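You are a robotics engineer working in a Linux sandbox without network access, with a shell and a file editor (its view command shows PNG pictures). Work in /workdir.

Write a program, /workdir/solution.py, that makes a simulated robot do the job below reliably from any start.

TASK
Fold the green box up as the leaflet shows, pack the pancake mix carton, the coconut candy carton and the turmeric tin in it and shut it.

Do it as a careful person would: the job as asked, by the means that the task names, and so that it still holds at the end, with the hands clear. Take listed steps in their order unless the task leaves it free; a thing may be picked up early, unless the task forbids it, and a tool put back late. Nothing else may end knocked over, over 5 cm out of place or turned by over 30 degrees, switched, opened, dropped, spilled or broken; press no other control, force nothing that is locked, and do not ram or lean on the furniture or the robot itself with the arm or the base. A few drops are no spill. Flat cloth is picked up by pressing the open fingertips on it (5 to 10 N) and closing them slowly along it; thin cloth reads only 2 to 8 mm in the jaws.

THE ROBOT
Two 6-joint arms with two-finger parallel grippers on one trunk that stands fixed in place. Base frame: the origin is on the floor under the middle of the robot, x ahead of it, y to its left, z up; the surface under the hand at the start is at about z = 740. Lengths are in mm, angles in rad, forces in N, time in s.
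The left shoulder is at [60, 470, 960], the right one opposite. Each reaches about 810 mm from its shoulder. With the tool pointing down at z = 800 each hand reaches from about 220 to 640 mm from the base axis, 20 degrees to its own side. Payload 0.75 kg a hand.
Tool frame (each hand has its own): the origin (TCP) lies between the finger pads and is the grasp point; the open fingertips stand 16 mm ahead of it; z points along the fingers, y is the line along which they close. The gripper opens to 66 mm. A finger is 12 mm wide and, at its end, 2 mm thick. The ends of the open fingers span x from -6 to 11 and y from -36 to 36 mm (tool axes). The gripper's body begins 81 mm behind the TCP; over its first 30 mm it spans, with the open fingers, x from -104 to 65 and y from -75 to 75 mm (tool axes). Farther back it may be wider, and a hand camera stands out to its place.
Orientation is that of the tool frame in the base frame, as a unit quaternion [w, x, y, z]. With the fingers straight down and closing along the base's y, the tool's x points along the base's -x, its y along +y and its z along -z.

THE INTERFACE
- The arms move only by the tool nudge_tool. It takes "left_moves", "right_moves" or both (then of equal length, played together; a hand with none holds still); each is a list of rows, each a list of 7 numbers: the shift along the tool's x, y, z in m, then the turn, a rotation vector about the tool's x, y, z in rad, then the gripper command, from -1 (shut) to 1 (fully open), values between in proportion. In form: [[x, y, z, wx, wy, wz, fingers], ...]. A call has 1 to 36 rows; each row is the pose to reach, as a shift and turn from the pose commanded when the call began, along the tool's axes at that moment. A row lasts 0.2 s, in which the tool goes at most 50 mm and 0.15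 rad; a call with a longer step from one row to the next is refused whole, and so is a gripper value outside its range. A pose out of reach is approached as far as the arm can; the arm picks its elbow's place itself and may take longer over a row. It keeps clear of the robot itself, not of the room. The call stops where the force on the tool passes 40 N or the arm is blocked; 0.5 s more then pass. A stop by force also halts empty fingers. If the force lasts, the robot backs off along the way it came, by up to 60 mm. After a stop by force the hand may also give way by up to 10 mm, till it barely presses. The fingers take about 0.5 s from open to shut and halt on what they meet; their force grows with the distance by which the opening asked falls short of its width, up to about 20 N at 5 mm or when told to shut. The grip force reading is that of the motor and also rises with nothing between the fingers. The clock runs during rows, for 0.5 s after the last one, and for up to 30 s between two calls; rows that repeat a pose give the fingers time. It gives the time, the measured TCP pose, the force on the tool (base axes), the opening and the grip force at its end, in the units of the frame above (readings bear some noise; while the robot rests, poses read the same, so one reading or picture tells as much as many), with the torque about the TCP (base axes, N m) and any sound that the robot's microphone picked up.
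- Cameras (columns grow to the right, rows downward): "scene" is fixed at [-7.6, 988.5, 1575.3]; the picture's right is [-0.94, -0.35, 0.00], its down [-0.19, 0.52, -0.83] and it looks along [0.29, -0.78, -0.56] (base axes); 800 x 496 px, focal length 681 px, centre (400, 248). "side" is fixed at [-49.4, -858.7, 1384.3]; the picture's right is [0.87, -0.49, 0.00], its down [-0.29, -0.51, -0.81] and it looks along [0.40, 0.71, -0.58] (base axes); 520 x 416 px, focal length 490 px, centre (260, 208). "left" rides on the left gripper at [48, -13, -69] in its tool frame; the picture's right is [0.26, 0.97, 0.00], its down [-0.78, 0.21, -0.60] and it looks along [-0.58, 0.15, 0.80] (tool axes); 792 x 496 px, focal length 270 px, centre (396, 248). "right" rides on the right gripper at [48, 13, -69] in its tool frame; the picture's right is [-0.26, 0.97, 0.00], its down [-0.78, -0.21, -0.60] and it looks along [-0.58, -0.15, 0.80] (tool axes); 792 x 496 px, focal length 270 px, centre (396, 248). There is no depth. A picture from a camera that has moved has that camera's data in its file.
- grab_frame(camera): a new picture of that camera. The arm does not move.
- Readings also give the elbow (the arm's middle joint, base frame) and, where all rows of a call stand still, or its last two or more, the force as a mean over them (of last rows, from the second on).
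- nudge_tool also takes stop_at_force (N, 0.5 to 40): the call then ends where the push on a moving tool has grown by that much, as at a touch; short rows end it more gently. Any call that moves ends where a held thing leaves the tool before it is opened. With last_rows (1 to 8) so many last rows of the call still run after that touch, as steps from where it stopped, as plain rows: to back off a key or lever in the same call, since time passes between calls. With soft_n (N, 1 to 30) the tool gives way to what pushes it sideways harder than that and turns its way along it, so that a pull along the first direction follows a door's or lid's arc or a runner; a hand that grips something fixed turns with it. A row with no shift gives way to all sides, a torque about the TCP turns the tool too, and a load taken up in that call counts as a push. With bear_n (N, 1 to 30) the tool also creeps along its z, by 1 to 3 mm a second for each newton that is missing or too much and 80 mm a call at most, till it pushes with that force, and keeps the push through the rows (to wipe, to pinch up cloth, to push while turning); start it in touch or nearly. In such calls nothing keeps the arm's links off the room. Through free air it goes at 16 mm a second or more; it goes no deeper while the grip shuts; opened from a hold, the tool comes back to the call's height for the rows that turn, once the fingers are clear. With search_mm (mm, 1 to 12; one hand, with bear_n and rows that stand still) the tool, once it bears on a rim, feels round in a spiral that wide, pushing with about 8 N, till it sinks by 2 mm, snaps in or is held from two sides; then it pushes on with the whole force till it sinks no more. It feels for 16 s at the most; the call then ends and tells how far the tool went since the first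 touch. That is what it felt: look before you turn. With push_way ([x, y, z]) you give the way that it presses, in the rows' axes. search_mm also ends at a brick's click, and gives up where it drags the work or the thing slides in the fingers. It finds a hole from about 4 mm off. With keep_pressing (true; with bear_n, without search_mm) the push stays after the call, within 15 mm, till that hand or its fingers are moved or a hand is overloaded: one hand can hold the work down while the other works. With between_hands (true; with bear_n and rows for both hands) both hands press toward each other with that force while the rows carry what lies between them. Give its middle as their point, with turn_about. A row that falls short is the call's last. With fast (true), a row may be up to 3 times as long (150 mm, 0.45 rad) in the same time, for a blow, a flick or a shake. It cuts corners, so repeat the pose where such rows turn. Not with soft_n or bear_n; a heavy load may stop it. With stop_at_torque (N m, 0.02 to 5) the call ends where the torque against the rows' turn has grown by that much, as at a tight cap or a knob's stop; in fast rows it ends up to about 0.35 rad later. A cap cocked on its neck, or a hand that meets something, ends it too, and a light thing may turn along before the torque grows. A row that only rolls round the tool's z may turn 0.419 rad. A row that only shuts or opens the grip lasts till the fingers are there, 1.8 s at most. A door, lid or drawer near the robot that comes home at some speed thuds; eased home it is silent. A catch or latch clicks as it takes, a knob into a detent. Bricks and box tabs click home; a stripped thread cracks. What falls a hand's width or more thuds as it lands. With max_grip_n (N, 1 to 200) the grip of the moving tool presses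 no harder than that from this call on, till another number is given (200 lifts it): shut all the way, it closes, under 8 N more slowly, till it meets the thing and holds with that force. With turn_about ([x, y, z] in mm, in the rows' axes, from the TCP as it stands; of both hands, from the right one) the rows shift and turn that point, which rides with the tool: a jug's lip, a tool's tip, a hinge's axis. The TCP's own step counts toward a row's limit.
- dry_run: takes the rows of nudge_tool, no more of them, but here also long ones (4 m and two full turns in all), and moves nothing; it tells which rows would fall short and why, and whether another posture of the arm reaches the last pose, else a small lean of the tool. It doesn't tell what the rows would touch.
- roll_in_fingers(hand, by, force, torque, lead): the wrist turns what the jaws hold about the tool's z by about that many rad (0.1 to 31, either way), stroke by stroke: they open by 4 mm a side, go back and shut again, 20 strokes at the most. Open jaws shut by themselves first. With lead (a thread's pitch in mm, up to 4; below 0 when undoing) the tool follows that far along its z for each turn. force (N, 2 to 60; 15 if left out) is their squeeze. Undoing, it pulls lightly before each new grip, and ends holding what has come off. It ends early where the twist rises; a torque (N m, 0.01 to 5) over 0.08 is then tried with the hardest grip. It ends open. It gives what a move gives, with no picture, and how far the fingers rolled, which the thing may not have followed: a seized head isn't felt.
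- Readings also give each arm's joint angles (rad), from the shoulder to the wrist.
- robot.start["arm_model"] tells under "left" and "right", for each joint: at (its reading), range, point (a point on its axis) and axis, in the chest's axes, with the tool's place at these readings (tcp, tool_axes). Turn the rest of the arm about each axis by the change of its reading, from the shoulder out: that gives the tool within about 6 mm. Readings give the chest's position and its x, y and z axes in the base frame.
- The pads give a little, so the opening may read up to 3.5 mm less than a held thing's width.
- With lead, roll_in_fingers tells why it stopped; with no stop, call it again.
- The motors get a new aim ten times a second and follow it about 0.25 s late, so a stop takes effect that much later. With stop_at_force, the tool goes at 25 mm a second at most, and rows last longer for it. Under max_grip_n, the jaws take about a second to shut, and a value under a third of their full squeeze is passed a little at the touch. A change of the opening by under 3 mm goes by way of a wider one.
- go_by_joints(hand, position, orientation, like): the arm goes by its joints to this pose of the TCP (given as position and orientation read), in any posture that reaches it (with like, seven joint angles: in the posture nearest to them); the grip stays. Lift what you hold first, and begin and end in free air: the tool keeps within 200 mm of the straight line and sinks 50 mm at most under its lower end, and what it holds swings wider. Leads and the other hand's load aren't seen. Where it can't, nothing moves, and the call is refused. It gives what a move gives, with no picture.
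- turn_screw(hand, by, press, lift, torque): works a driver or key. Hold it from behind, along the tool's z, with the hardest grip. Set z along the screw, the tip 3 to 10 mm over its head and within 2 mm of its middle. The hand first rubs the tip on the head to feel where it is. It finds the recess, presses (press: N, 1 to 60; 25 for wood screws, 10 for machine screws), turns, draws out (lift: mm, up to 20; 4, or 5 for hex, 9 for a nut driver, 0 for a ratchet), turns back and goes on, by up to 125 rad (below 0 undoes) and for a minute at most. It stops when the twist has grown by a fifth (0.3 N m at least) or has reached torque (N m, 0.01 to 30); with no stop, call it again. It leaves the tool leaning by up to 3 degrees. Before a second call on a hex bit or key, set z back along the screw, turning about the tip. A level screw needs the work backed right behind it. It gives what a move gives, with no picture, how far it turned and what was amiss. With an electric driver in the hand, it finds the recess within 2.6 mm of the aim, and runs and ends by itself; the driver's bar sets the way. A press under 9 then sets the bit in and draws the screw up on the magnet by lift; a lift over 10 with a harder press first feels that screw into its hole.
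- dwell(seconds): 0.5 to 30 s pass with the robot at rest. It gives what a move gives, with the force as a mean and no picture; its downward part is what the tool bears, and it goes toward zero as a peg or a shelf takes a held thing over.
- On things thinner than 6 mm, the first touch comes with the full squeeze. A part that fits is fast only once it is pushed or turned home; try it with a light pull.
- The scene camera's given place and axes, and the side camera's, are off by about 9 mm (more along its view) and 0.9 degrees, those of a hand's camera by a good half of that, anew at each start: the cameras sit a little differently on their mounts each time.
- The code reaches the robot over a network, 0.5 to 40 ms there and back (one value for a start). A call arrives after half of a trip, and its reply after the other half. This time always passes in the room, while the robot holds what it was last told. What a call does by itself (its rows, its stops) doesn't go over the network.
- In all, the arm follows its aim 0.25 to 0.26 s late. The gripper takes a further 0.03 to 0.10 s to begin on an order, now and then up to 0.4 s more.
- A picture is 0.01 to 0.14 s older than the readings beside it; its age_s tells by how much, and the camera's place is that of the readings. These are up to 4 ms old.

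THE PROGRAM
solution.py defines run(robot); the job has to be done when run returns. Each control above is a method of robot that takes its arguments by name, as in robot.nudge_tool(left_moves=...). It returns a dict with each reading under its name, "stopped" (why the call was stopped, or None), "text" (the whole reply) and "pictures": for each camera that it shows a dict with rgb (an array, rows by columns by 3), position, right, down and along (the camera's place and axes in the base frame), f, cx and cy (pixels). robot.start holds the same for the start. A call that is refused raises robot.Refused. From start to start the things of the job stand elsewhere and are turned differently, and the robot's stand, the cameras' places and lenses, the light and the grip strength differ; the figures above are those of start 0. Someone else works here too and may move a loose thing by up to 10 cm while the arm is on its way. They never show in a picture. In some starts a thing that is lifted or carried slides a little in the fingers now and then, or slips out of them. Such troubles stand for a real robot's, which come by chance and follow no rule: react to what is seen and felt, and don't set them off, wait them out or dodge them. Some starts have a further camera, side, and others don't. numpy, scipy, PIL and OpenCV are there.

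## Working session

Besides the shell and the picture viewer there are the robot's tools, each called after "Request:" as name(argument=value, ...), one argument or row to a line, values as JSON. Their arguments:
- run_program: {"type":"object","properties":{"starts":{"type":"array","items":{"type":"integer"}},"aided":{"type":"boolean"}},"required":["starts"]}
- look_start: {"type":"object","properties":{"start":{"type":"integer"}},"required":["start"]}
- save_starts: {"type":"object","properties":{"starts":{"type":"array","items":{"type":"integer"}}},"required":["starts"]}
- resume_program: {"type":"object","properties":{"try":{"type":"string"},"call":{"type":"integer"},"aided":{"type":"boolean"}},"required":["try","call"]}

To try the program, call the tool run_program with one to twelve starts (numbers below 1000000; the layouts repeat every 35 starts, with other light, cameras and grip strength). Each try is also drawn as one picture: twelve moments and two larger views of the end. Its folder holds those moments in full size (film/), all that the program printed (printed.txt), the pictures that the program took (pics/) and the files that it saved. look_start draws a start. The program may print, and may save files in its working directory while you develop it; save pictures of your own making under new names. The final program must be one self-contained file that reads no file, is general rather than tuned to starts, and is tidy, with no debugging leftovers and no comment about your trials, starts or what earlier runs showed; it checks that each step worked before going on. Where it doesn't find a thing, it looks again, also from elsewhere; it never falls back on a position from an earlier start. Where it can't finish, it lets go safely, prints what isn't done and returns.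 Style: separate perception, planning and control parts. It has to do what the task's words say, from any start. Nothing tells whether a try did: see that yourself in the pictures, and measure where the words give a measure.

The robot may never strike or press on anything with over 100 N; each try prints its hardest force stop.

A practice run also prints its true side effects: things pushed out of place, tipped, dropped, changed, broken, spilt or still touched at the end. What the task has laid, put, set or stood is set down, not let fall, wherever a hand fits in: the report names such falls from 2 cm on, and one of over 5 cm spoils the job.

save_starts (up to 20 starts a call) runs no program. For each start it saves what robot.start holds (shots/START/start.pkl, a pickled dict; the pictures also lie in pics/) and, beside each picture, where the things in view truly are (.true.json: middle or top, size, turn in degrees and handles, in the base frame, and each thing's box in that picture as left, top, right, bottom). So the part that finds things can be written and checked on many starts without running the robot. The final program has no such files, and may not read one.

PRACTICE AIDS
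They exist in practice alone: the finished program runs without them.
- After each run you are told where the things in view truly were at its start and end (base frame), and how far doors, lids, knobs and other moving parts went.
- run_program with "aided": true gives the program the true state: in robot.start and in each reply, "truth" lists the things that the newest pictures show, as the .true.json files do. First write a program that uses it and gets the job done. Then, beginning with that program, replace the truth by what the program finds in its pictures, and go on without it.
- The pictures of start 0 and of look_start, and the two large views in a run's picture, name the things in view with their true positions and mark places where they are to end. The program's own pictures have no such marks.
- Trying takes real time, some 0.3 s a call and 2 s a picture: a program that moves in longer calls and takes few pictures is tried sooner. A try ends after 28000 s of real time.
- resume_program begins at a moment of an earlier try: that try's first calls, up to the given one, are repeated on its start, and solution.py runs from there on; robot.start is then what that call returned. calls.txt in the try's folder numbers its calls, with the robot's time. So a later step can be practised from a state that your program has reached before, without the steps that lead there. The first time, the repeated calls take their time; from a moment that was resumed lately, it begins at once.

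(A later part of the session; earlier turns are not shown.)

```bash
cd /workdir; cat src/a_model.py; cat dev/common_dev.py; cat dev/e19.py
```

```text
"""Fold a mailer box with two arms, pack three goods in it and shut it."""
import re
from itertools import product

import cv2
import numpy as np
from scipy.ndimage import map_coordinates
from scipy.optimize import least_squares
from scipy.spatial.distance import cdist
from scipy.spatial.transform import Rotation

# =====================================================================================
# MODELS: rigid motions, the arms and the card. Lengths in mm, angles in rad.
# =====================================================================================

HANDS = ("left", "right")
TABLE_Z = 740.0
X, Y, Z = np.eye(3)
rad = np.radians


class Failed(Exception):
    """A step did not work and could not be put right."""


class Stopped(Failed):
    """The robot ended a move early."""


def unit(v):
    v = np.asarray(v, float)
    return v / np.linalg.norm(v)


def turn(vector):
    """Rotation matrix of a rotation vector."""
    return cv2.Rodrigues(np.asarray(vector, float))[0]


def turn_vector(matrix):
    return Rotation.from_matrix(matrix).as_rotvec()


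def pose(position=(0, 0, 0), rotation=None):
    T = np.eye(4)
    T[:3, 3] = position
    if rotation is not None:
        T[:3, :3] = rotation
    return T


def inverse(T):
    return pose(-T[:3, :3].T @ T[:3, 3], T[:3, :3].T)


def apply(T, points):
    return np.asarray(points, float) @ T[:3, :3].T + T[:3, 3]


def about(point, vector):
    """The motion that turns by a rotation vector about a point."""
    R = turn(vector)
    return pose(np.asarray(point, float) - R @ point, R)


def on_table(x, y, yaw):
    return pose((x, y, TABLE_Z), turn(Z * yaw))


def yaw_of(T):
    return np.arctan2(T[1, 0], T[0, 0])


def wrap(angle):
    return (angle + np.pi) % (2 * np.pi) - np.pi


def blend(A, B, share):
    """The pose that lies this share of the way from A to B."""
    R = A[:3, :3] @ turn(share * turn_vector(A[:3, :3].T @ B[:3, :3]))
    return pose(A[:3, 3] + share * (B[:3, 3] - A[:3, 3]), R)


def apart(A, B):
    """Distance and angle between two poses."""
    cosine = (np.trace(A[:3, :3].T @ B[:3, :3]) - 1) / 2
    return np.linalg.norm(A[:3, 3] - B[:3, 3]), np.arccos(np.clip(cosine, -1, 1))


def other(hand):
    return "right" if hand == "left" else "left"


class Arm:
    """Kinematics of one arm. Its six joints leave out the reading that never changes."""

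    JOINTS = [0, 1, 3, 4, 5, 6]
    ELBOW, FOREARM, HAND = np.array([59.55, 0.0, 300.0]), 300.0, 199.8

    def __init__(self, hand, start):
        model = start["arm_model"][hand]
        self.side = 1.0 if hand == "left" else -1.0
        self.shoulder = np.array(model["point"][1]) + np.round(start["chest position"])
        self.limits = np.array(model["range"])[self.JOINTS]

    def links(self, q):
        """Elbow, wrist, the joints' axes and the tool's pose."""
        R, axes, turned = np.eye(3), [], []
        for angle, axis in zip(q, (-self.side * Z, Y, Y, -self.side * Z, Y, -self.side * Z)):
            axes.append(R @ axis)
            R = R @ turn(axis * angle)
            turned.append(R)
        elbow = self.shoulder + turned[1] @ self.ELBOW
        wrist = elbow + self.FOREARM * turned[2][:, 2]
        return elbow, wrist, np.array(axes), pose(wrist + self.HAND * R[:, 2], R)

    def tool(self, q):
        return self.links(q)[3]

    def joints(self, T, near=None):
        """Joint angles for a tool pose with the elbow up, or None where there are none."""
        d = T[:3, 3] - self.HAND * T[:3, 2] - self.shoulder
        upper, span = np.linalg.norm(self.ELBOW), np.linalg.norm(d)
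        if not 120.0 < span < upper + self.FOREARM - 0.5:
            return None
        offset = np.arctan2(self.ELBOW[0], self.ELBOW[2])
        bend = np.arccos((span**2 - upper**2 - self.FOREARM**2) / (2 * upper * self.FOREARM))
        rise = np.arctan2(self.FOREARM * np.sin(bend), upper + self.FOREARM * np.cos(bend))
        heading = np.arctan2(d[1], d[0])
        shoulder = np.arctan2(np.hypot(d[0], d[1]), d[2]) - rise - offset
        W = (turn(Z * heading) @ turn(Y * (shoulder + bend + offset))).T @ T[:3, :3]
        roll, pitch, spin = (np.arctan2(W[1, 2], W[0, 2]), np.arccos(np.clip(W[2, 2], -1, 1)),
                             np.arctan2(W[2, 1], -W[2, 0]))
        s = -self.side
        options = [np.array([s * heading, shoulder, bend + offset, s * wrap(roll + flip), sign * pitch,
                             s * wrap(spin + flip)]) for flip, sign in ((0, 1), (np.pi, -1))]
        q = options[0] if near is None else min(options, key=lambda o: abs(o[3] - near[3]))
        return q if np.all((q > self.limits[:, 0] + 0.01) & (q < self.limits[:, 1] - 0.01)) else None

    def levers(self, q, point):
        """How fast a point that rides on the tool moves with each joint, one row a joint."""
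        elbow, wrist, axes, _ = self.links(q)
        return np.cross(axes, point - np.array([self.shoulder, self.shoulder, elbow, wrist, wrist, wrist]))

    def weight_torques(self, q):
        """Roughly what the arm's own weight asks of each joint, in N m."""
        elbow, wrist, axes, T = self.links(q)
        masses = ((1, 0.3 * self.shoulder + 0.7 * elbow, 0.79), (3, 0.38 * elbow + 0.62 * wrist, 0.73),
                  (5, apply(T, (-10.0, 0.0, -117.0)), 0.72))
        pivots = (self.shoulder, self.shoulder, elbow, wrist, wrist, wrist)
        torques = np.zeros(6)
        for link, centre, mass in masses:
            for j in range(1, link + 1):
                arm = centre - pivots[j]
                torques[j] += 0.00981 * mass * (axes[j][1] * arm[0] - axes[j][0] * arm[1])
        return torques


class Calibration:
    """How a hand and its camera truly lie, given the arm's joint readings.

    The values are six joint offsets, six sags per N m of weight, and the camera's shift and turn
    on its mount.
    """

    SPREAD = np.r_[[0.03] * 6, 1e-5, 0.002, 0.004, 0.015, 0.015, 1e-5, [4.0] * 3, [0.008] * 3]

    def __init__(self, arm):
        self.arm = arm
        self.values = np.zeros(18)
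        right, along = unit((0.2567 * arm.side, 0.9665, 0.0)), unit((-0.5774, 0.1533 * arm.side, 0.8019))
        down = unit(np.cross(along, right))
        self.mount = pose((47.8, -12.6 * arm.side, -69.4), np.array([np.cross(down, along), down, along]).T)

    def error(self, q):
        return self.values[:6] + self.values[6:12] * self.arm.weight_torques(q)

    def tool(self, q):
        return self.arm.tool(q + self.error(q))

    def camera_in_tool(self):
        return pose(self.mount[:3, 3] + self.values[12:15], turn(self.values[15:]) @ self.mount[:3, :3])

    def joints(self, T, near=None):
        """The readings at which the tool truly has this pose."""
        q = self.arm.joints(T, near)
        return None if q is None else q - self.error(q)


# The blank lies flat in the box's frame: origin under the middle of its floor, y toward the lid.
CARD = 2.9
HALF_WIDTH, HALF_DEPTH, WALL = 91.5, 96.6, 53.0
EAR_HINGE, WING_HINGE = 93.3, 87.0
TOP_HINGE, INNER_HINGE, LID_HINGE, FLAP_HINGE = -149.5, -156.3, 149.6, 332.5


class Panel:
    """One stiff piece of the blank, with the crease that joins it to its parent."""

    def __init__(self, parent, pivot, outward, outline):
        self.parent = parent
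        self.pivot = np.array([*pivot, CARD / 2])
        self.outward = np.array([*outward, 0.0])
        self.axis = np.cross(self.outward, Z)
        corners = np.array(outline, float)
        following = np.roll(corners, -1, axis=0)
        if np.sum(corners[:, 0] * following[:, 1] - corners[:, 1] * following[:, 0]) < 0:
            corners = corners[::-1]
        self.corners = np.c_[corners, np.zeros(len(corners))]
        points, normals = [], []
        for a, b in zip(self.corners, np.roll(self.corners, -1, axis=0)):
            for step in np.arange(3.0, np.linalg.norm(b - a) - 2.9, 5.0):
                points.append(a + step * unit(b - a))
                normals.append(np.cross(unit(b - a), Z))
        self.edge_points, self.edge_normals = np.array(points), np.array(normals)


def make_panels():
    def both(half):
        return half + [(-x, y) for x, y in reversed(half)]

    panels = {
        "floor": Panel(None, (0, 0), (0, 1), both([(HALF_WIDTH, -HALF_DEPTH), (HALF_WIDTH, HALF_DEPTH)])),
        "front": Panel("floor", (0, -HALF_DEPTH), (0, -1), both([(91.5, -HALF_DEPTH), (91.5, TOP_HINGE)])),
        "top": Panel("front", (0, TOP_HINGE), (0, -1), both([(89.3, TOP_HINGE), (89.3, INNER_HINGE)])),
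        "inner": Panel("top", (0, INNER_HINGE), (0, -1), both(
            [(89.2, INNER_HINGE), (86.4, -207.3), (68, -207.3), (66, -210.3), (35, -210.3), (33, -207.3)])),
        "back": Panel("floor", (0, HALF_DEPTH), (0, 1), both([(89.5, HALF_DEPTH), (89.5, LID_HINGE)])),
        "lid": Panel("back", (0, LID_HINGE), (0, 1), both([(WING_HINGE, LID_HINGE), (WING_HINGE, FLAP_HINGE)])),
        "flap": Panel("lid", (0, FLAP_HINGE), (0, 1), both([(82.2, FLAP_HINGE), (70, 377)])),
    }
    for s, name in ((1, "near"), (-1, "far")):
        def mirrored(outline, sy=1):
            return [(s * x, sy * y) for x, y in outline]

        ear = [(94.0, EAR_HINGE), (143, EAR_HINGE), (143, 133.3), (133.6, 152.4), (94.0, 152.4)]
        panels[name + " side"] = Panel("floor", (s * HALF_WIDTH, 0), (s, 0), mirrored(
            [(HALF_WIDTH, -EAR_HINGE), (144.9, -EAR_HINGE), (144.9, EAR_HINGE), (HALF_WIDTH, EAR_HINGE)]))
        panels[name + " front ear"] = Panel(name + " side", (s * 118.7, -EAR_HINGE), (0, -1), mirrored(ear, -1))
        panels[name + " back ear"] = Panel(name + " side", (s * 118.7, EAR_HINGE), (0, 1), mirrored(ear))
        panels[name + " wing"] = Panel("lid", (s * WING_HINGE, 241.0), (s, 0), mirrored(
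            [(WING_HINGE, 153.3), (101, 162), (113.5, 175.7), (121.8, 188.5), (129, 202.5), (129, 308.7),
             (WING_HINGE, 325.8)]))
    return panels


PANELS = make_panels()


class Box:
    """Where the box lies and how far each crease is folded, from 0 when flat."""

    def __init__(self, place, angles=None):
        self.place = place
        self.angles = dict.fromkeys(PANELS, 0.0) | (angles or {})

    def folded(self, angles):
        return Box(self.place, self.angles | angles)

    def frames(self):
        """For each panel, the motion from the flat blank's frame to the room."""
        frames = {}
        for name, panel in PANELS.items():
            before = frames[panel.parent] if panel.parent else self.place
            frames[name] = before @ about(panel.pivot, panel.axis * self.angles[name])
        return frames

    @staticmethod
    def hangs_on(name, crease):
        while name and name != crease:
            name = PANELS[name].parent
        return name is not None



class Good:
    """A thing to pack: its size, its colour, and its place in the box, where its length lies along y."""

    def __init__(self, size, berth, round_=False):
        self.size, self.round = np.array(size, float), round_
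        self.berth = pose((*berth, CARD), turn(Z * np.pi / 2))
        if round_:
            around = np.linspace(0, 2 * np.pi, 24, endpoint=False)
            outline = np.c_[np.cos(around), np.sin(around)]
        else:
            outline = np.array([(1, 1), (-1, 1), (-1, -1), (1, -1)])
        self.foot = np.c_[outline * self.size[:2] / 2, np.zeros(len(outline))]


GOODS = {"pancake mix carton": Good((130, 55, 24), (35, 0)),
         "coconut candy carton": Good((100, 45, 20), (-39, -28)),
         "turmeric tin": Good((54, 54, 22), (-36, 58), True)}

import pickle, os
def frame(z, x):
    z=unit(z); x=unit(np.array(x,float)-z*(np.array(x)@z))
    return np.array([x,np.cross(z,x),z]).T
def tips(p,R,lat=0.0):
    return pose(np.asarray(p,float)-R@np.array([5.0,lat,16.0]),R)
DOWN=frame([0,0,-1],[-1,0,0])
def truth_box(reply):
    T={t['name']:t for t in reply['truth']}; b=T['green box']
    return on_table(*b['centre'][:2],rad(b['yaw']))
def angles(reply):
    return {t['name'][10:]:t['now'] for t in reply.get('truth',[]) if 'now' in t and abs(t['now'])>.5}
def dev_calibrate(H,box):
    views=[]
    c=box.place[:3,3]
    for h,sg in (('left',1),('right',-1)):
        H.move({other(h):[pose([300,-sg*400,980],DOWN)]},step=40)
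        for (dx,dy,z,tx,ty,yaw) in [(-30,120,900,0,-.3,0),(-60,60,830,.3,-.5,1.2),(-10,130,820,-.1,-.2,-1.2),(-100,20,850,.5,-.6,0),(0,170,810,.3,0,0.3),(-70,80,880,-.1,-.6,-.7),(-40,100,810,.5,-.7,.8)]:
            R=frame([tx,ty*sg,-1],[-np.cos(yaw),np.sin(yaw)*sg,0])
            T=pose([c[0]+dx,c[1]+(dy if sg>0 else -dy-130),z],R)
            if H[h].calibration.joints(T) is None: print('skip'); continue
            H.move({h:[T,T]},step=40); views.append(H.look(h))
            print(h,'err',np.round(H[h].pose[:3,3]-T[:3,3],1))
    H.move({'right':[pose([300,-400,980],DOWN)]},step=40)
    box,n,doubt=fit_box(views,box,shift=10,reaches=(30,20,12,8,5,3,3),calibrations=[H[h].calibration for h in HANDS])
    print('box',np.round(box.place[:2,3],1),np.degrees(yaw_of(box.place)),n,doubt)
    for h in HANDS: v=H[h].calibration.values; print(h,np.round(np.degrees(v[:12]),2),np.round(v[12:15],1),np.round(np.degrees(v[15:]),2))
    return box,views
def save_state(H,box,name):
    pickle.dump((H.hand,box),open('/workdir/tmp/state_%s.pkl'%name,'wb')) if False else None
    pickle.dump(dict(hands={h:{k:v for k,v in vars(H[h]).items() if k not in('arm','calibration')}|dict(values=H[h].calibration.values) for h in HANDS},place=box.place,angles=box.angles),open('/workdir/tmp/state_%s.pkl'%name,'wb'))
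def load_state(robot,name):
    s0=pickle.load(open('/workdir/shots/0/start.pkl','rb'))
    st=robot.start
    class R0: start=s0
    H=Hands(R0); H.robot=robot
    d=pickle.load(open('/workdir/tmp/state_%s.pkl'%name,'rb'))
    for h in HANDS:
        v=dict(d['hands'][h]); H[h].calibration.values=v.pop('values'); vars(H[h]).update(v)
    return H,Box(d['place'],d['angles'])

def show(H,tag,cam='scene'):
    r=H.robot.grab_frame(camera=cam)
    T={t['name']:t for t in r.get('truth',[])}
    b=T.get('green box',{})
    print(tag,b.get('centre'),b.get('yaw'),b.get('tilt'),angles(r),'| F',H['left'].force,H['right'].force)
def tip_of(H,h,box):
    return np.round(apply(inverse(box.place)@H[h].pose,[5,0,16]),1)
def bt(box,p,z,x,lat=0.0):
    "tip pose given in box frame"
    return box.place@tips(p,frame(z,x),lat)
def stiffness(H):
    "regress joint torque on lag"
    rows=[]
    for h,told,q,F,M,way in H.log:
        a=H[h].arm; _,_,axes,T=a.links(q)
        rows.append((told-q, -(a.levers(q,T[:3,3])@F/1000+axes@M), a.weight_torques(q)))
    d,t,g=map(np.array,zip(*rows))
    K=[]
    for j in range(6):
        A=np.c_[d[:,j],g[:,j]]; c=np.linalg.lstsq(A,t[:,j],rcond=None)[0]; K.append(c[0])
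        print('joint',j,np.round(c,2),'rms',np.round(np.std(t[:,j]-A@c),3),'of',np.round(np.std(t[:,j]),3))
    return np.array(K)
def _key(r): return '/workdir/tmp/st/%.2f_%.1f_%.1f.pkl'%(r['t'],r['left_position'][0],r['right_position'][1])
_send=Hands.send
def _saving_send(self,*a,**k):
    return _save(self,_send(self,*a,**k))
def _save(self,r):
    if os.environ.get('MOCK'): return r
    pickle.dump({h:{k:v for k,v in vars(self[h]).items() if k not in('arm','calibration')}|dict(values=self[h].calibration.values) for h in HANDS}|dict(reply={k:v for k,v in r.items() if k!='pictures'}),open(_key(r),'wb'))
    return r
Hands.send=_saving_send
def resume(robot,fallback='cal12'):
    H,box=load_state(robot,fallback)
    import glob
    num=lambda f:np.array(os.path.basename(f)[:-4].split('_'),float)
    fs=[f for f in glob.glob('/workdir/tmp/st/*.pkl') if np.all(abs(num(f)-num(_key(robot.start)))<(3,4,4))]
    ds=[pickle.load(open(f,'rb')) for f in sorted(fs,key=os.path.getmtime,reverse=True)]
    far=lambda d:sum(np.abs(np.array(d['reply'][h+'_position'])-robot.start[h+'_position']).max()+.2*abs(d['reply'][h+'_grip_width']-robot.start[h+'_grip_width']) for h in HANDS)+abs(d['reply']['t']-robot.start['t'])
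    if not ds: raise SystemExit('RESYNC!! '+_key(robot.start))
    d=min(ds,key=far); print('resumed at',_key(robot.start)[16:],'off %.2f'%far(d))
    for h in HANDS:
        v=dict(d[h]); H[h].calibration.values=v.pop('values'); vars(H[h]).update(v)
    H.reply=robot.start
    return H,None
TN={'near side':'right side','far side':'left side','near wing':'right lid wing','far wing':'left lid wing','flap':'lid flap','inner':'inner wall','top':'wall top','front':'front wall','back':'back wall','lid':'lid',
 'near front ear':'right front ear','far front ear':'left front ear','near back ear':'right back ear','far back ear':'left back ear'}
_known={}
def true_box(H,look=False):
    r=H.robot.grab_frame(camera='scene') if look else H.reply
    for t in r['truth']: _known[t['name']]=t
    b=_known['green box']
    return Box(on_table(*b['centre'][:2],rad(b['yaw'])),{n:rad(_known['green box '+t]['now']) for n,t in TN.items() if 'green box '+t in _known})


def dev_locate(self,*a,**k):
    self.box=true_box(self.hands,True)
    self.places={n:pose((*_known[n]['centre'][:2],_known[n]['foot_top_z'][0]),turn(Z*rad(_known[n]['yaw']))) for n in GOODS if n in _known}
Job.locate=dev_locate
def dev_report(self,t,h,S):
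    H=self.hands; hand=H[h]; b=true_box(H); a=b.angles[S.name]; S2=S.on(b); p=S2.place(hand.pose,1,hand.width)
    sh=apply(inverse(S.frame)@S2.frame,[0,0,0])
    print(t,'tip',np.round(p,1),'r,u %.1f %.1f'%(p@(np.cos(a),np.sin(a)),p@(-np.sin(a),np.cos(a))),'F',np.round(S.across(hand.force)),'ang %.1f'%np.degrees(a),np.round(sh[:2]))
Job.report=dev_report
def job(robot):
    H,box=resume(robot)
    J=Job.__new__(Job); J.hands=H; J.arms={h:H[h].arm for h in HANDS}; J.fixed=np.zeros((0,4)); J.packed=[]; J.locate(); return J
def state(J): print('STATE',np.round(J.box.place[:2,3]),round(np.degrees(yaw_of(J.box.place))),{n:round(np.degrees(a)) for n,a in J.box.angles.items() if abs(a)>.03})
def run(robot):
    J=job(robot); state(J)
    if os.environ.get('MOCK'): Job.get_behind=lambda s,w,st:(s.lift_panel(w,st),st)[1];Job.locate=lambda s:None
    J.seat_tabs(); J.let_up('right'); J.park('left'); J.park('right'); J.locate(); state(J)
    for n in GOODS: J.pack(n)
    J.park('right')
    J.tow(on_table(385,165,np.pi)); state(J)
    if os.environ.get('MOCK'): J.box.place=on_table(385,165,np.pi)
    for n,a in (('far wing',164),('near wing',164)):
        J.fold_over(n,a,5); state(J)
        if os.environ.get('MOCK'): J.box=J.box.folded({n:1.6})
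```

```bash
cd /workdir; cat src/c_planning.py
```

```text
# =====================================================================================
# PLANNING
# =====================================================================================

OPEN, AJAR = 66.0, 24.0
SCOOP = -11.0
EAR_GRIPPED = -12.0
PLATFORM_X, PLATFORM_Z = 180.0, 820.0
ROW_TURNS = np.array([0.07, 0.07, 0.08, 0.12, 0.12, 0.13])


class Way:
    """A way point: the tool's true pose, the opening, and the force that a point of the tool exerts."""

    def __init__(self, T, grip=None, push=(0, 0, 0), at=(5, 0, 16)):
        self.T, self.grip, self.push, self.at = T, grip, np.array(push, float), np.array(at, float)

    def shifted(self, shift, push=(0, 0, 0)):
        return Way(pose(shift) @ self.T, self.grip, push, self.at)


class Stance:
    """A hand that works in the plane across a crease, with its fingers closing in that plane.

    Places are given outward from the crease and upward. A tilt turns the hand in the sense of the
    fold; the lean along the crease and the side that the camera is on stay fixed.
    """

    INNER, MIDDLE, OUTER = -1, 0, 1

    def __init__(self, box, name, along, lean, flip):
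        panel = PANELS[name]
        axes = np.array([panel.outward, -panel.axis, Z]).T
        self.frame = box.frames()[panel.parent] @ pose(panel.pivot - along * panel.axis, axes)
        self.name, self.along, self.lean, self.flip = name, along, lean, flip
        rim = np.vstack([PANELS[n].edge_points for n in family(name)]) - panel.pivot
        self.length = (rim @ panel.outward)[np.abs(rim @ panel.axis + along) < 4].max()
        self.rotation = turn(X * rad(lean)) @ np.array([flip * Y, flip * X, -Z]).T
        self.corner = 5.75 - 4.75 * np.sign(np.round(self.rotation[2, 0], 2))

    def on(self, box):
        """The same stance where the box now lies."""
        return Stance(box, self.name, self.along, self.lean, self.flip)

    def edge(self, degrees):
        """Where the underside of the panel's free edge is."""
        return polar(self.length, degrees, CARD / 2)

    def tip(self, finger, width):
        return np.array([self.corner, self.flip * finger * width / 2, 16.0])

    def way(self, finger, out, up, tilt, width=OPEN, push=(0, 0)):
        R, tip = turn(-Y * rad(tilt)) @ self.rotation, self.tip(finger, width)
        return Way(self.frame @ pose((out, 0, up) - R @ tip, R), width, self.frame[:3, [0, 2]] @ push, tip)

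    def place(self, T, finger, width=OPEN):
        """Where a fingertip is, outward and upward, for a tool pose."""
        return apply(inverse(self.frame) @ T, self.tip(finger, width))[[0, 2]]

    def across(self, force):
        return force @ self.frame[:3, [0, 2]]


def polar(radius, degrees, under=0.0):
    """A point of a panel folded by so many degrees, this far under its middle plane."""
    a = rad(degrees)
    return np.array([radius * np.cos(a) + under * np.sin(a), radius * np.sin(a) - under * np.cos(a)])


FINGER_BALLS = np.array([(5.5, 2, 11, 5), (5, 5, 0, 9), (4, 9, -15, 14), (-6, 13, -32, 15), (12, 13, -32, 15),
                         (-12, 14, -54, 17), (17, 14, -54, 17)], float)
BODY_BALLS = np.array([(0, y, -89, 24) for y in (-55, -27, 0, 27, 55)] + [
    (48, -13, -80, 20), (48, 13, -80, 20), (-80, 0, -105, 31), (-45, 0, -118, 27),
    (0, 0, -125, 42), (0, 0, -165, 40), (0, 0, -200, 44)], float)
TIP_BALLS = 6


def hand_balls(T, width):
    """Balls (x, y, z, radius) that cover a hand, from the fingertips back."""
    fingers = np.stack([(FINGER_BALLS + (0, width / 2, 0, 0)) * (1, s, 1, 1) for s in (1, -1)], axis=1)
    balls = np.vstack([fingers.reshape(-1, 4), BODY_BALLS])
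    return np.c_[apply(T, balls[:, :3]), balls[:, 3]]


def arm_balls(arm, q, width):
    elbow, wrist, _, T = arm.links(q)
    forearm = wrist + np.linspace(0.15, 1, 6)[:, None] * (elbow - wrist)
    return np.vstack([hand_balls(T, width), np.c_[forearm, np.full(6, 42.0)]])


def card_balls(box, names):
    """Small balls that cover some panels."""
    frames, points = box.frames(), [np.zeros((0, 3))]
    for name in names:
        rim = PANELS[name].edge_points[::2]
        points += [apply(frames[name], rim + share * (rim.mean(axis=0) - rim) + Z * CARD / 2) for share in (0, 0.5)]
    points = np.vstack(points)
    return np.c_[points, np.full(len(points), 2.0)]


def gap(a, b):
    """The least distance between two sets of balls."""
    if not len(a) or not len(b):
        return np.inf
    return (cdist(a[:, :3], b[:, :3]) - a[:, 3:] - b[:, 3]).min()


def room_gap(balls):
    """The least distance of a hand, beyond its fingers, from the table and the robot's platform."""
    body = balls[2 * len(FINGER_BALLS):]
    outside = np.hypot(np.maximum(balls[:, 0] - PLATFORM_X, 0), np.maximum(balls[:, 2] - PLATFORM_Z, 0))
    return min((body[:, 2] - body[:, 3]).min() - TABLE_Z, (outside - balls[:, 3]).min() - 15)


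def sweep(arm, ways):
    """How awkward some way points are for an arm, and the balls that it sweeps; None if out of reach."""
    cost, q, balls = 0.0, None, []
    for way in ways:
        q, before = arm.joints(way.T, q), q
        if q is None or before is not None and np.abs(q - before).max() > 2:
            return None
        span = np.linalg.norm(arm.links(q)[1] - arm.shoulder)
        margin = np.minimum(q - arm.limits[:, 0], arm.limits[:, 1] - q).min()
        cost = max(cost, (max(span - 555, 0) / 18) ** 2 + max(0.4 - q[4], 0) * 12 + max(0.3 - margin, 0) * 12)
        balls.append(arm_balls(arm, q, OPEN if way.grip is None else way.grip))
    return cost, np.array(balls)


def tightness(distance, wanted):
    return (max(wanted - distance, 0) / 6) ** 2


def rank(arm, options, avoid=(), count=1):
    """The options (cost, way points, anything) that suit the arm best and keep clear, with cost and swept balls.

    avoid lists balls, the distance wanted from them and whether the fingertips may touch them.
    """
    best = []
    for cost, ways, option in sorted(options, key=lambda o: o[0]):
        limit = best[-1][0] if len(best) == count else 40.0
        if cost >= limit:
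            break
        swept = sweep(arm, ways)
        if swept and cost + swept[0] < limit:
            cost, balls = cost + swept[0], swept[1]
            cost += tightness(min(room_gap(b) for b in balls), 12)
            for obstacle, wanted, touching in avoid:
                if cost < limit:
                    cost += tightness(gap(balls[:, TIP_BALLS * touching:].reshape(-1, 4), obstacle), wanted)
            if cost < limit:
                best = sorted(best + [(cost, option, balls.reshape(-1, 4))], key=lambda o: o[0])[:count]
    return best


def best_of(plans, what):
    """Of plans (cost, ...), the cheapest, without its cost."""
    if not plans:
        raise Failed(f"no arm posture was found for {what}")
    plan = min(plans, key=lambda p: p[0])
    print("  plan", what, round(plan[0], 1))  # DEBUG
    return plan[1:]


def plan_route(arm, start, end, width, obstacles):
    """Joint angles that lead from start to end around some balls, and the least distance on the way."""
    def distance(q):
        balls = arm_balls(arm, q, width)
        return min(gap(balls, obstacles), room_gap(balls) + 10, (balls[:, 2] - balls[:, 3]).min() - TABLE_Z - 12)

    def aside(q, rise, back):
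        T = arm.tool(q)
        return arm.joints(pose(rise * Z + back * unit((arm.shoulder - T[:3, 3]) * (1, 1, 0))) @ T, q)

    wanted = min(28.0, distance(start) - 1, distance(end) - 1)
    best = (-np.inf, None)
    for rise, back in sorted(product((0, 45, 90, 150, 220), (0, 50, 110, 190)), key=sum):
        corners = [start, aside(start, rise, back), aside(end, rise, back), end]
        corners = [q for q in corners if q is not None]
        path = [a + (b - a) * share for a, b in zip(corners, corners[1:]) if np.abs(b - a).max() > 1e-4
                for share in np.linspace(0, 1, int(np.abs((b - a) / ROW_TURNS).max()) + 2)[1:]] or [end]
        least = min(map(distance, path))
        if least >= wanted:
            return path, np.inf
        best = max(best, (least, path), key=lambda b: b[0])
    return best[::-1]


def leaning(arm, point, tilt, heading=0.0, spin=0.0):
    """A tool orientation that leans toward the arm's shoulder, or by heading degrees beside it."""
    toward = turn(Z * rad(heading)) @ unit((arm.shoulder - point) * (1, 1, 0))
    upright = np.array([toward, np.cross(-Z, toward), -Z]).T
    return turn(np.cross(Z, toward) * rad(tilt)) @ upright @ turn(Z * rad(spin))


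def fingertips(point, R, width=0.0):
    """The way point that sets the lowest corner of the fingertips on a point."""
    corners = np.array([(x, y, 16.0) for x in (1.0, 5.75, 10.5) for y in (-width / 2 - 1, 0, width / 2 + 1)])
    heights = corners @ R[2]
    tip = corners[heights < heights.min() + 0.3].mean(axis=0)
    return Way(pose(point - R @ tip, R), width, at=tip)


def pin_options(arm, spots, shift=(0, 0, 0)):
    """Ways in which the shut fingertips may press on one of the spots (cost, point), and drag it by a shift."""
    options = []
    for (cost, point), tilt, heading, spin in product(spots, (10, 20, 30, 40, 48), (-50, -25, 0, 25, 50), (0, 90, -90)):
        way = fingertips(point, leaning(arm, point, tilt, heading, spin))
        ways = [way, way.shifted(shift)] if np.any(shift) else [way]
        options.append((cost + (tilt / 30) ** 2 + abs(heading) / 60 + abs(spin) / 200, ways, way))
    return options


def family(name):
    return [n for n in PANELS if Box.hangs_on(n, name)]


def standing_balls(box, without=()):
    """Balls on the panels that do not lie flat."""
    return card_balls(box, [n for n, T in box.frames().items() if T[2, 2] < 0.95 and n not in without])


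def holding_way(stance, angle, up, inward=0.0):
    """The outer finger, told to shut, bears on the edge of a panel at some degrees, with its tip so high."""
    way = stance.way(stance.OUTER, stance.edge(angle)[0] + 5 - inward, up, SCOOP, push=polar(-2, angle))
    return Way(way.T, 0.0, way.push, way.at)


def over_ways(stance, angles):
    """The outer fingertip pushes a raised panel over through some angles."""
    return [stance.way(stance.OUTER, *polar(stance.length - 10, a, CARD / 2), SCOOP / 2, AJAR, polar(5, a + 90))
            for a in angles]


def plan_fold(arms, box, name, obstacles):
    """Which hand folds a panel over, its stance and tilt, and how the other holds the panel's parent down."""
    standing = standing_balls(box, family(name))
    moving = np.vstack([card_balls(box.folded({name: rad(a)}), family(name)) for a in (45, 90, 130, 165)])
    plans = []
    for worker in HANDS:
        options = []
        for along, lean, flip in product((-78, -40, 0, 40, 78), range(-40, 41, 10), (1, -1)):
            stance = Stance(box, name, along, lean, flip)
            ways = [stance.way(stance.OUTER, stance.length + 8, up, SCOOP) for up in (-CARD / 2, 60)]
            ways += over_ways(stance, (90, 160))
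            options.append(((lean / 18) ** 2 + abs(along) / 150, ways, stance))
        for cost, stance, swept in rank(arms[worker], options, [(standing, 8, 0), (obstacles, 15, 0)], 8):
            spots = [((v / 12) ** 2 + (out + 95) ** 2 / 400, apply(stance.frame, (out, v, CARD / 2)))
                     for out in (-90, -105, -120) for v in (-15, 0, 15)]
            avoid = [(swept, 16, 0), (moving, 10, 0), (standing, 10, 0), (obstacles, 15, 0)]
            for more, pin, _ in rank(arms[other(worker)], pin_options(arms[other(worker)], spots), avoid):
                plans.append((cost + more, worker, stance, pin))
    return best_of(plans, "the " + name)


def ear_ways(box, name, lean, flip, angles, width=0.0):
    """The fingers hold an ear from above, leaning toward its crease, while it stands at some angles.

    The wrist cannot roll all the way with it, so they stand askew of an ear that points far outward.
    """
    panel, ways = PANELS[name], []
    upward = np.sign(panel.pivot[0]) * X
    along = -np.cos(rad(lean)) * upward + np.sin(rad(lean)) * panel.outward
    R = np.array([np.cross(flip * Z, along), flip * Z, along]).T
    grasp = panel.pivot + 45 * panel.outward + 4 * upward
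    for a in angles:
        side = np.interp(a, (angles[0], angles[0] + 40), (min(box.angles[panel.parent], rad(93)), rad(90)))
        frame = box.folded({name: rad(a), panel.parent: side}).frames()[name]
        askew = turn(panel.axis * rad(max(EAR_GRIPPED - a, 0))) @ R
        ways.append(Way(frame @ pose(grasp - askew @ (5.75, 0, 16), askew), width))
    return ways


def plan_ears(arms, box, end, obstacles):
    """For the two ears at one end: the hand that folds them, its hold on each, and the other hand's on the floor."""
    worker, toward = ("left", 1) if end == "front" else ("right", -1)
    holds, swept = {}, []
    for name in (f"{side} {end} ear" for side in ("near", "far")):
        angles = np.linspace(np.degrees(box.angles[name]), 160, 8)
        options = [(abs(lean - 6) / 10, ear_ways(box, name, lean, flip, angles), (lean, flip))
                   for lean, flip in product((-6, 0, 6, 12, 18), (1, -1))]
        holds[name], balls = best_of(rank(arms[worker], options, [(obstacles, 15, 0)]), "the " + name)
        swept.append(balls)
    spots = [((y / 70) ** 2, apply(box.place, (0, toward * y, CARD))) for y in (20, 45, 70, 120)]
    avoid = [(np.vstack(swept), 25, 0), (standing_balls(box), 10, 0), (obstacles, 15, 0)]
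    pin = best_of(rank(arms[other(worker)], pin_options(arms[other(worker)], spots), avoid), "holding the box")[0]
    return worker, holds, pin


def wall_point(front, curl, radius):
    """A point on the inner wall's outer face, with the front wall and the two creases above it at some degrees."""
    return (polar(-TOP_HINGE - HALF_DEPTH, front) + polar(TOP_HINGE - INNER_HINGE, front + min(0.85 * curl, 90))
            + polar(radius, front + curl, CARD / 2))


def rolling_ways(stance, front, curl):
    """From under the inner wall's edge, one fingertip rolls it over while the other brings the front wall up."""
    edge = wall_point(front, curl, 51)
    low = max(edge[1] - 19, 5)
    ways = [stance.way(stance.INNER, edge[0] + out, low, -45, 0.0) for out in (10, (low - edge[1]) / 3)]
    for a, b, width in ((10, 62, 10), (25, 75, 36), (42, 85, 44), (60, 90, 44)):
        if a > front + 5:
            ways.append(stance.way(stance.INNER, *wall_point(a, b, 31), -45, width))
    for a, b, radius in ((78, 98, 36), (90, 110, 30), (90, 135, 27), (90, 160, 24), (90, 180, 22)):
        inner, outer = wall_point(a, b, 31), polar(radius, a, CARD / 2)
        span = outer - inner
        ways.append(stance.way(stance.INNER, *inner, np.degrees(np.arctan2(span[1], span[0])), np.linalg.norm(span)))
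    return ways


def plan_front(arms, box, obstacles):
    """The left hand's stance at the front wall, and the right hand's hold on the floor."""
    standing, options = standing_balls(box, family("front")), []
    for lean, flip in product(range(-30, 31, 10), (1, -1)):
        stance = Stance(box, "front", 0, lean, flip)
        ways = [stance.way(stance.OUTER, 118, 0, SCOOP)] + rolling_ways(stance, 0, 40)
        options.append((abs(lean) / 15, ways, stance))
    stance, swept = best_of(rank(arms["left"], options, [(standing, 5, 0), (obstacles, 15, 0)]), "the front wall")
    spots = [((y / 70) ** 2, apply(box.place, (0, y, CARD))) for y in (0, 20, 45, 70)]
    avoid = [(swept, 20, 0), (standing, 10, 0), (obstacles, 15, 0)]
    return stance, best_of(rank(arms["right"], pin_options(arms["right"], spots), avoid), "holding the box")[0]


def good_balls(name, place):
    good = GOODS[name]
    grid = [(x, y, good.size[2] / 2) for x in np.linspace(-1, 1, 6) * (good.size[0] / 2 - 10)
            for y in np.linspace(-1, 1, 3) * (good.size[1] / 2 - 10)]
    return np.c_[apply(place, grid), np.full(len(grid), 14.0)]


def grasp_in_good(name, spin, lean):
    """The tool's pose in a good's frame: across its width, leaning along its length."""
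    R = turn(Z * rad(spin)) @ turn(Y * rad(lean)) @ np.diag([-1.0, 1, -1])
    return pose(Z * (4 + 5 * abs(np.sin(rad(lean)))) - R @ (5.75, 0, 16), R)


def plan_carry(arms, name, place, box, obstacles):
    """The hand that packs a good, its hold on it, and the good's pose in the box."""
    good, plans = GOODS[name], []
    walls = standing_balls(box)
    for hand in HANDS:
        options = []
        for spin, lean, half in product(range(0, 360, 15 if good.round else 180), (0, 12, -12, 24, -24, 35, -35), (0, 180)):
            hold = grasp_in_good(name, spin, lean)
            berth = box.place @ good.berth @ pose(rotation=turn(Z * rad(half - spin)))
            ways = [Way(pose(Z * up) @ T @ hold, OPEN) for T, up in ((place, 0), (place, 60))]
            ends = [Way(pose(Z * up) @ berth @ hold, good.size[1] + 6) for up in (65, 0)]
            between = [Way(blend(ways[1].T, ends[0].T, share), good.size[1]) for share in (0.33, 0.67)]
            cost = (lean / 20) ** 2 + apart(ways[1].T, ends[0].T)[1] / 3
            options.append((cost, ways + between + ends, (hand, hold, berth)))
        plans += [(cost, *option) for cost, option, _ in rank(arms[hand], options, [(obstacles, 8, 0), (walls, 0, 0)])]
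    return best_of(plans, "packing the " + name)


def wall_hold(box, depth, width, across=False):
    """The upright left hand at the middle of the double front wall, with its fingertips so far below the top."""
    R = np.array([-Y, -X, -Z] if across else [X, -Y, -Z]).T
    return Way(box.place @ pose((0, -93.2 + 2.5 * across, WALL + CARD - depth) - R @ (5.75, 0, 16), R), width)
```

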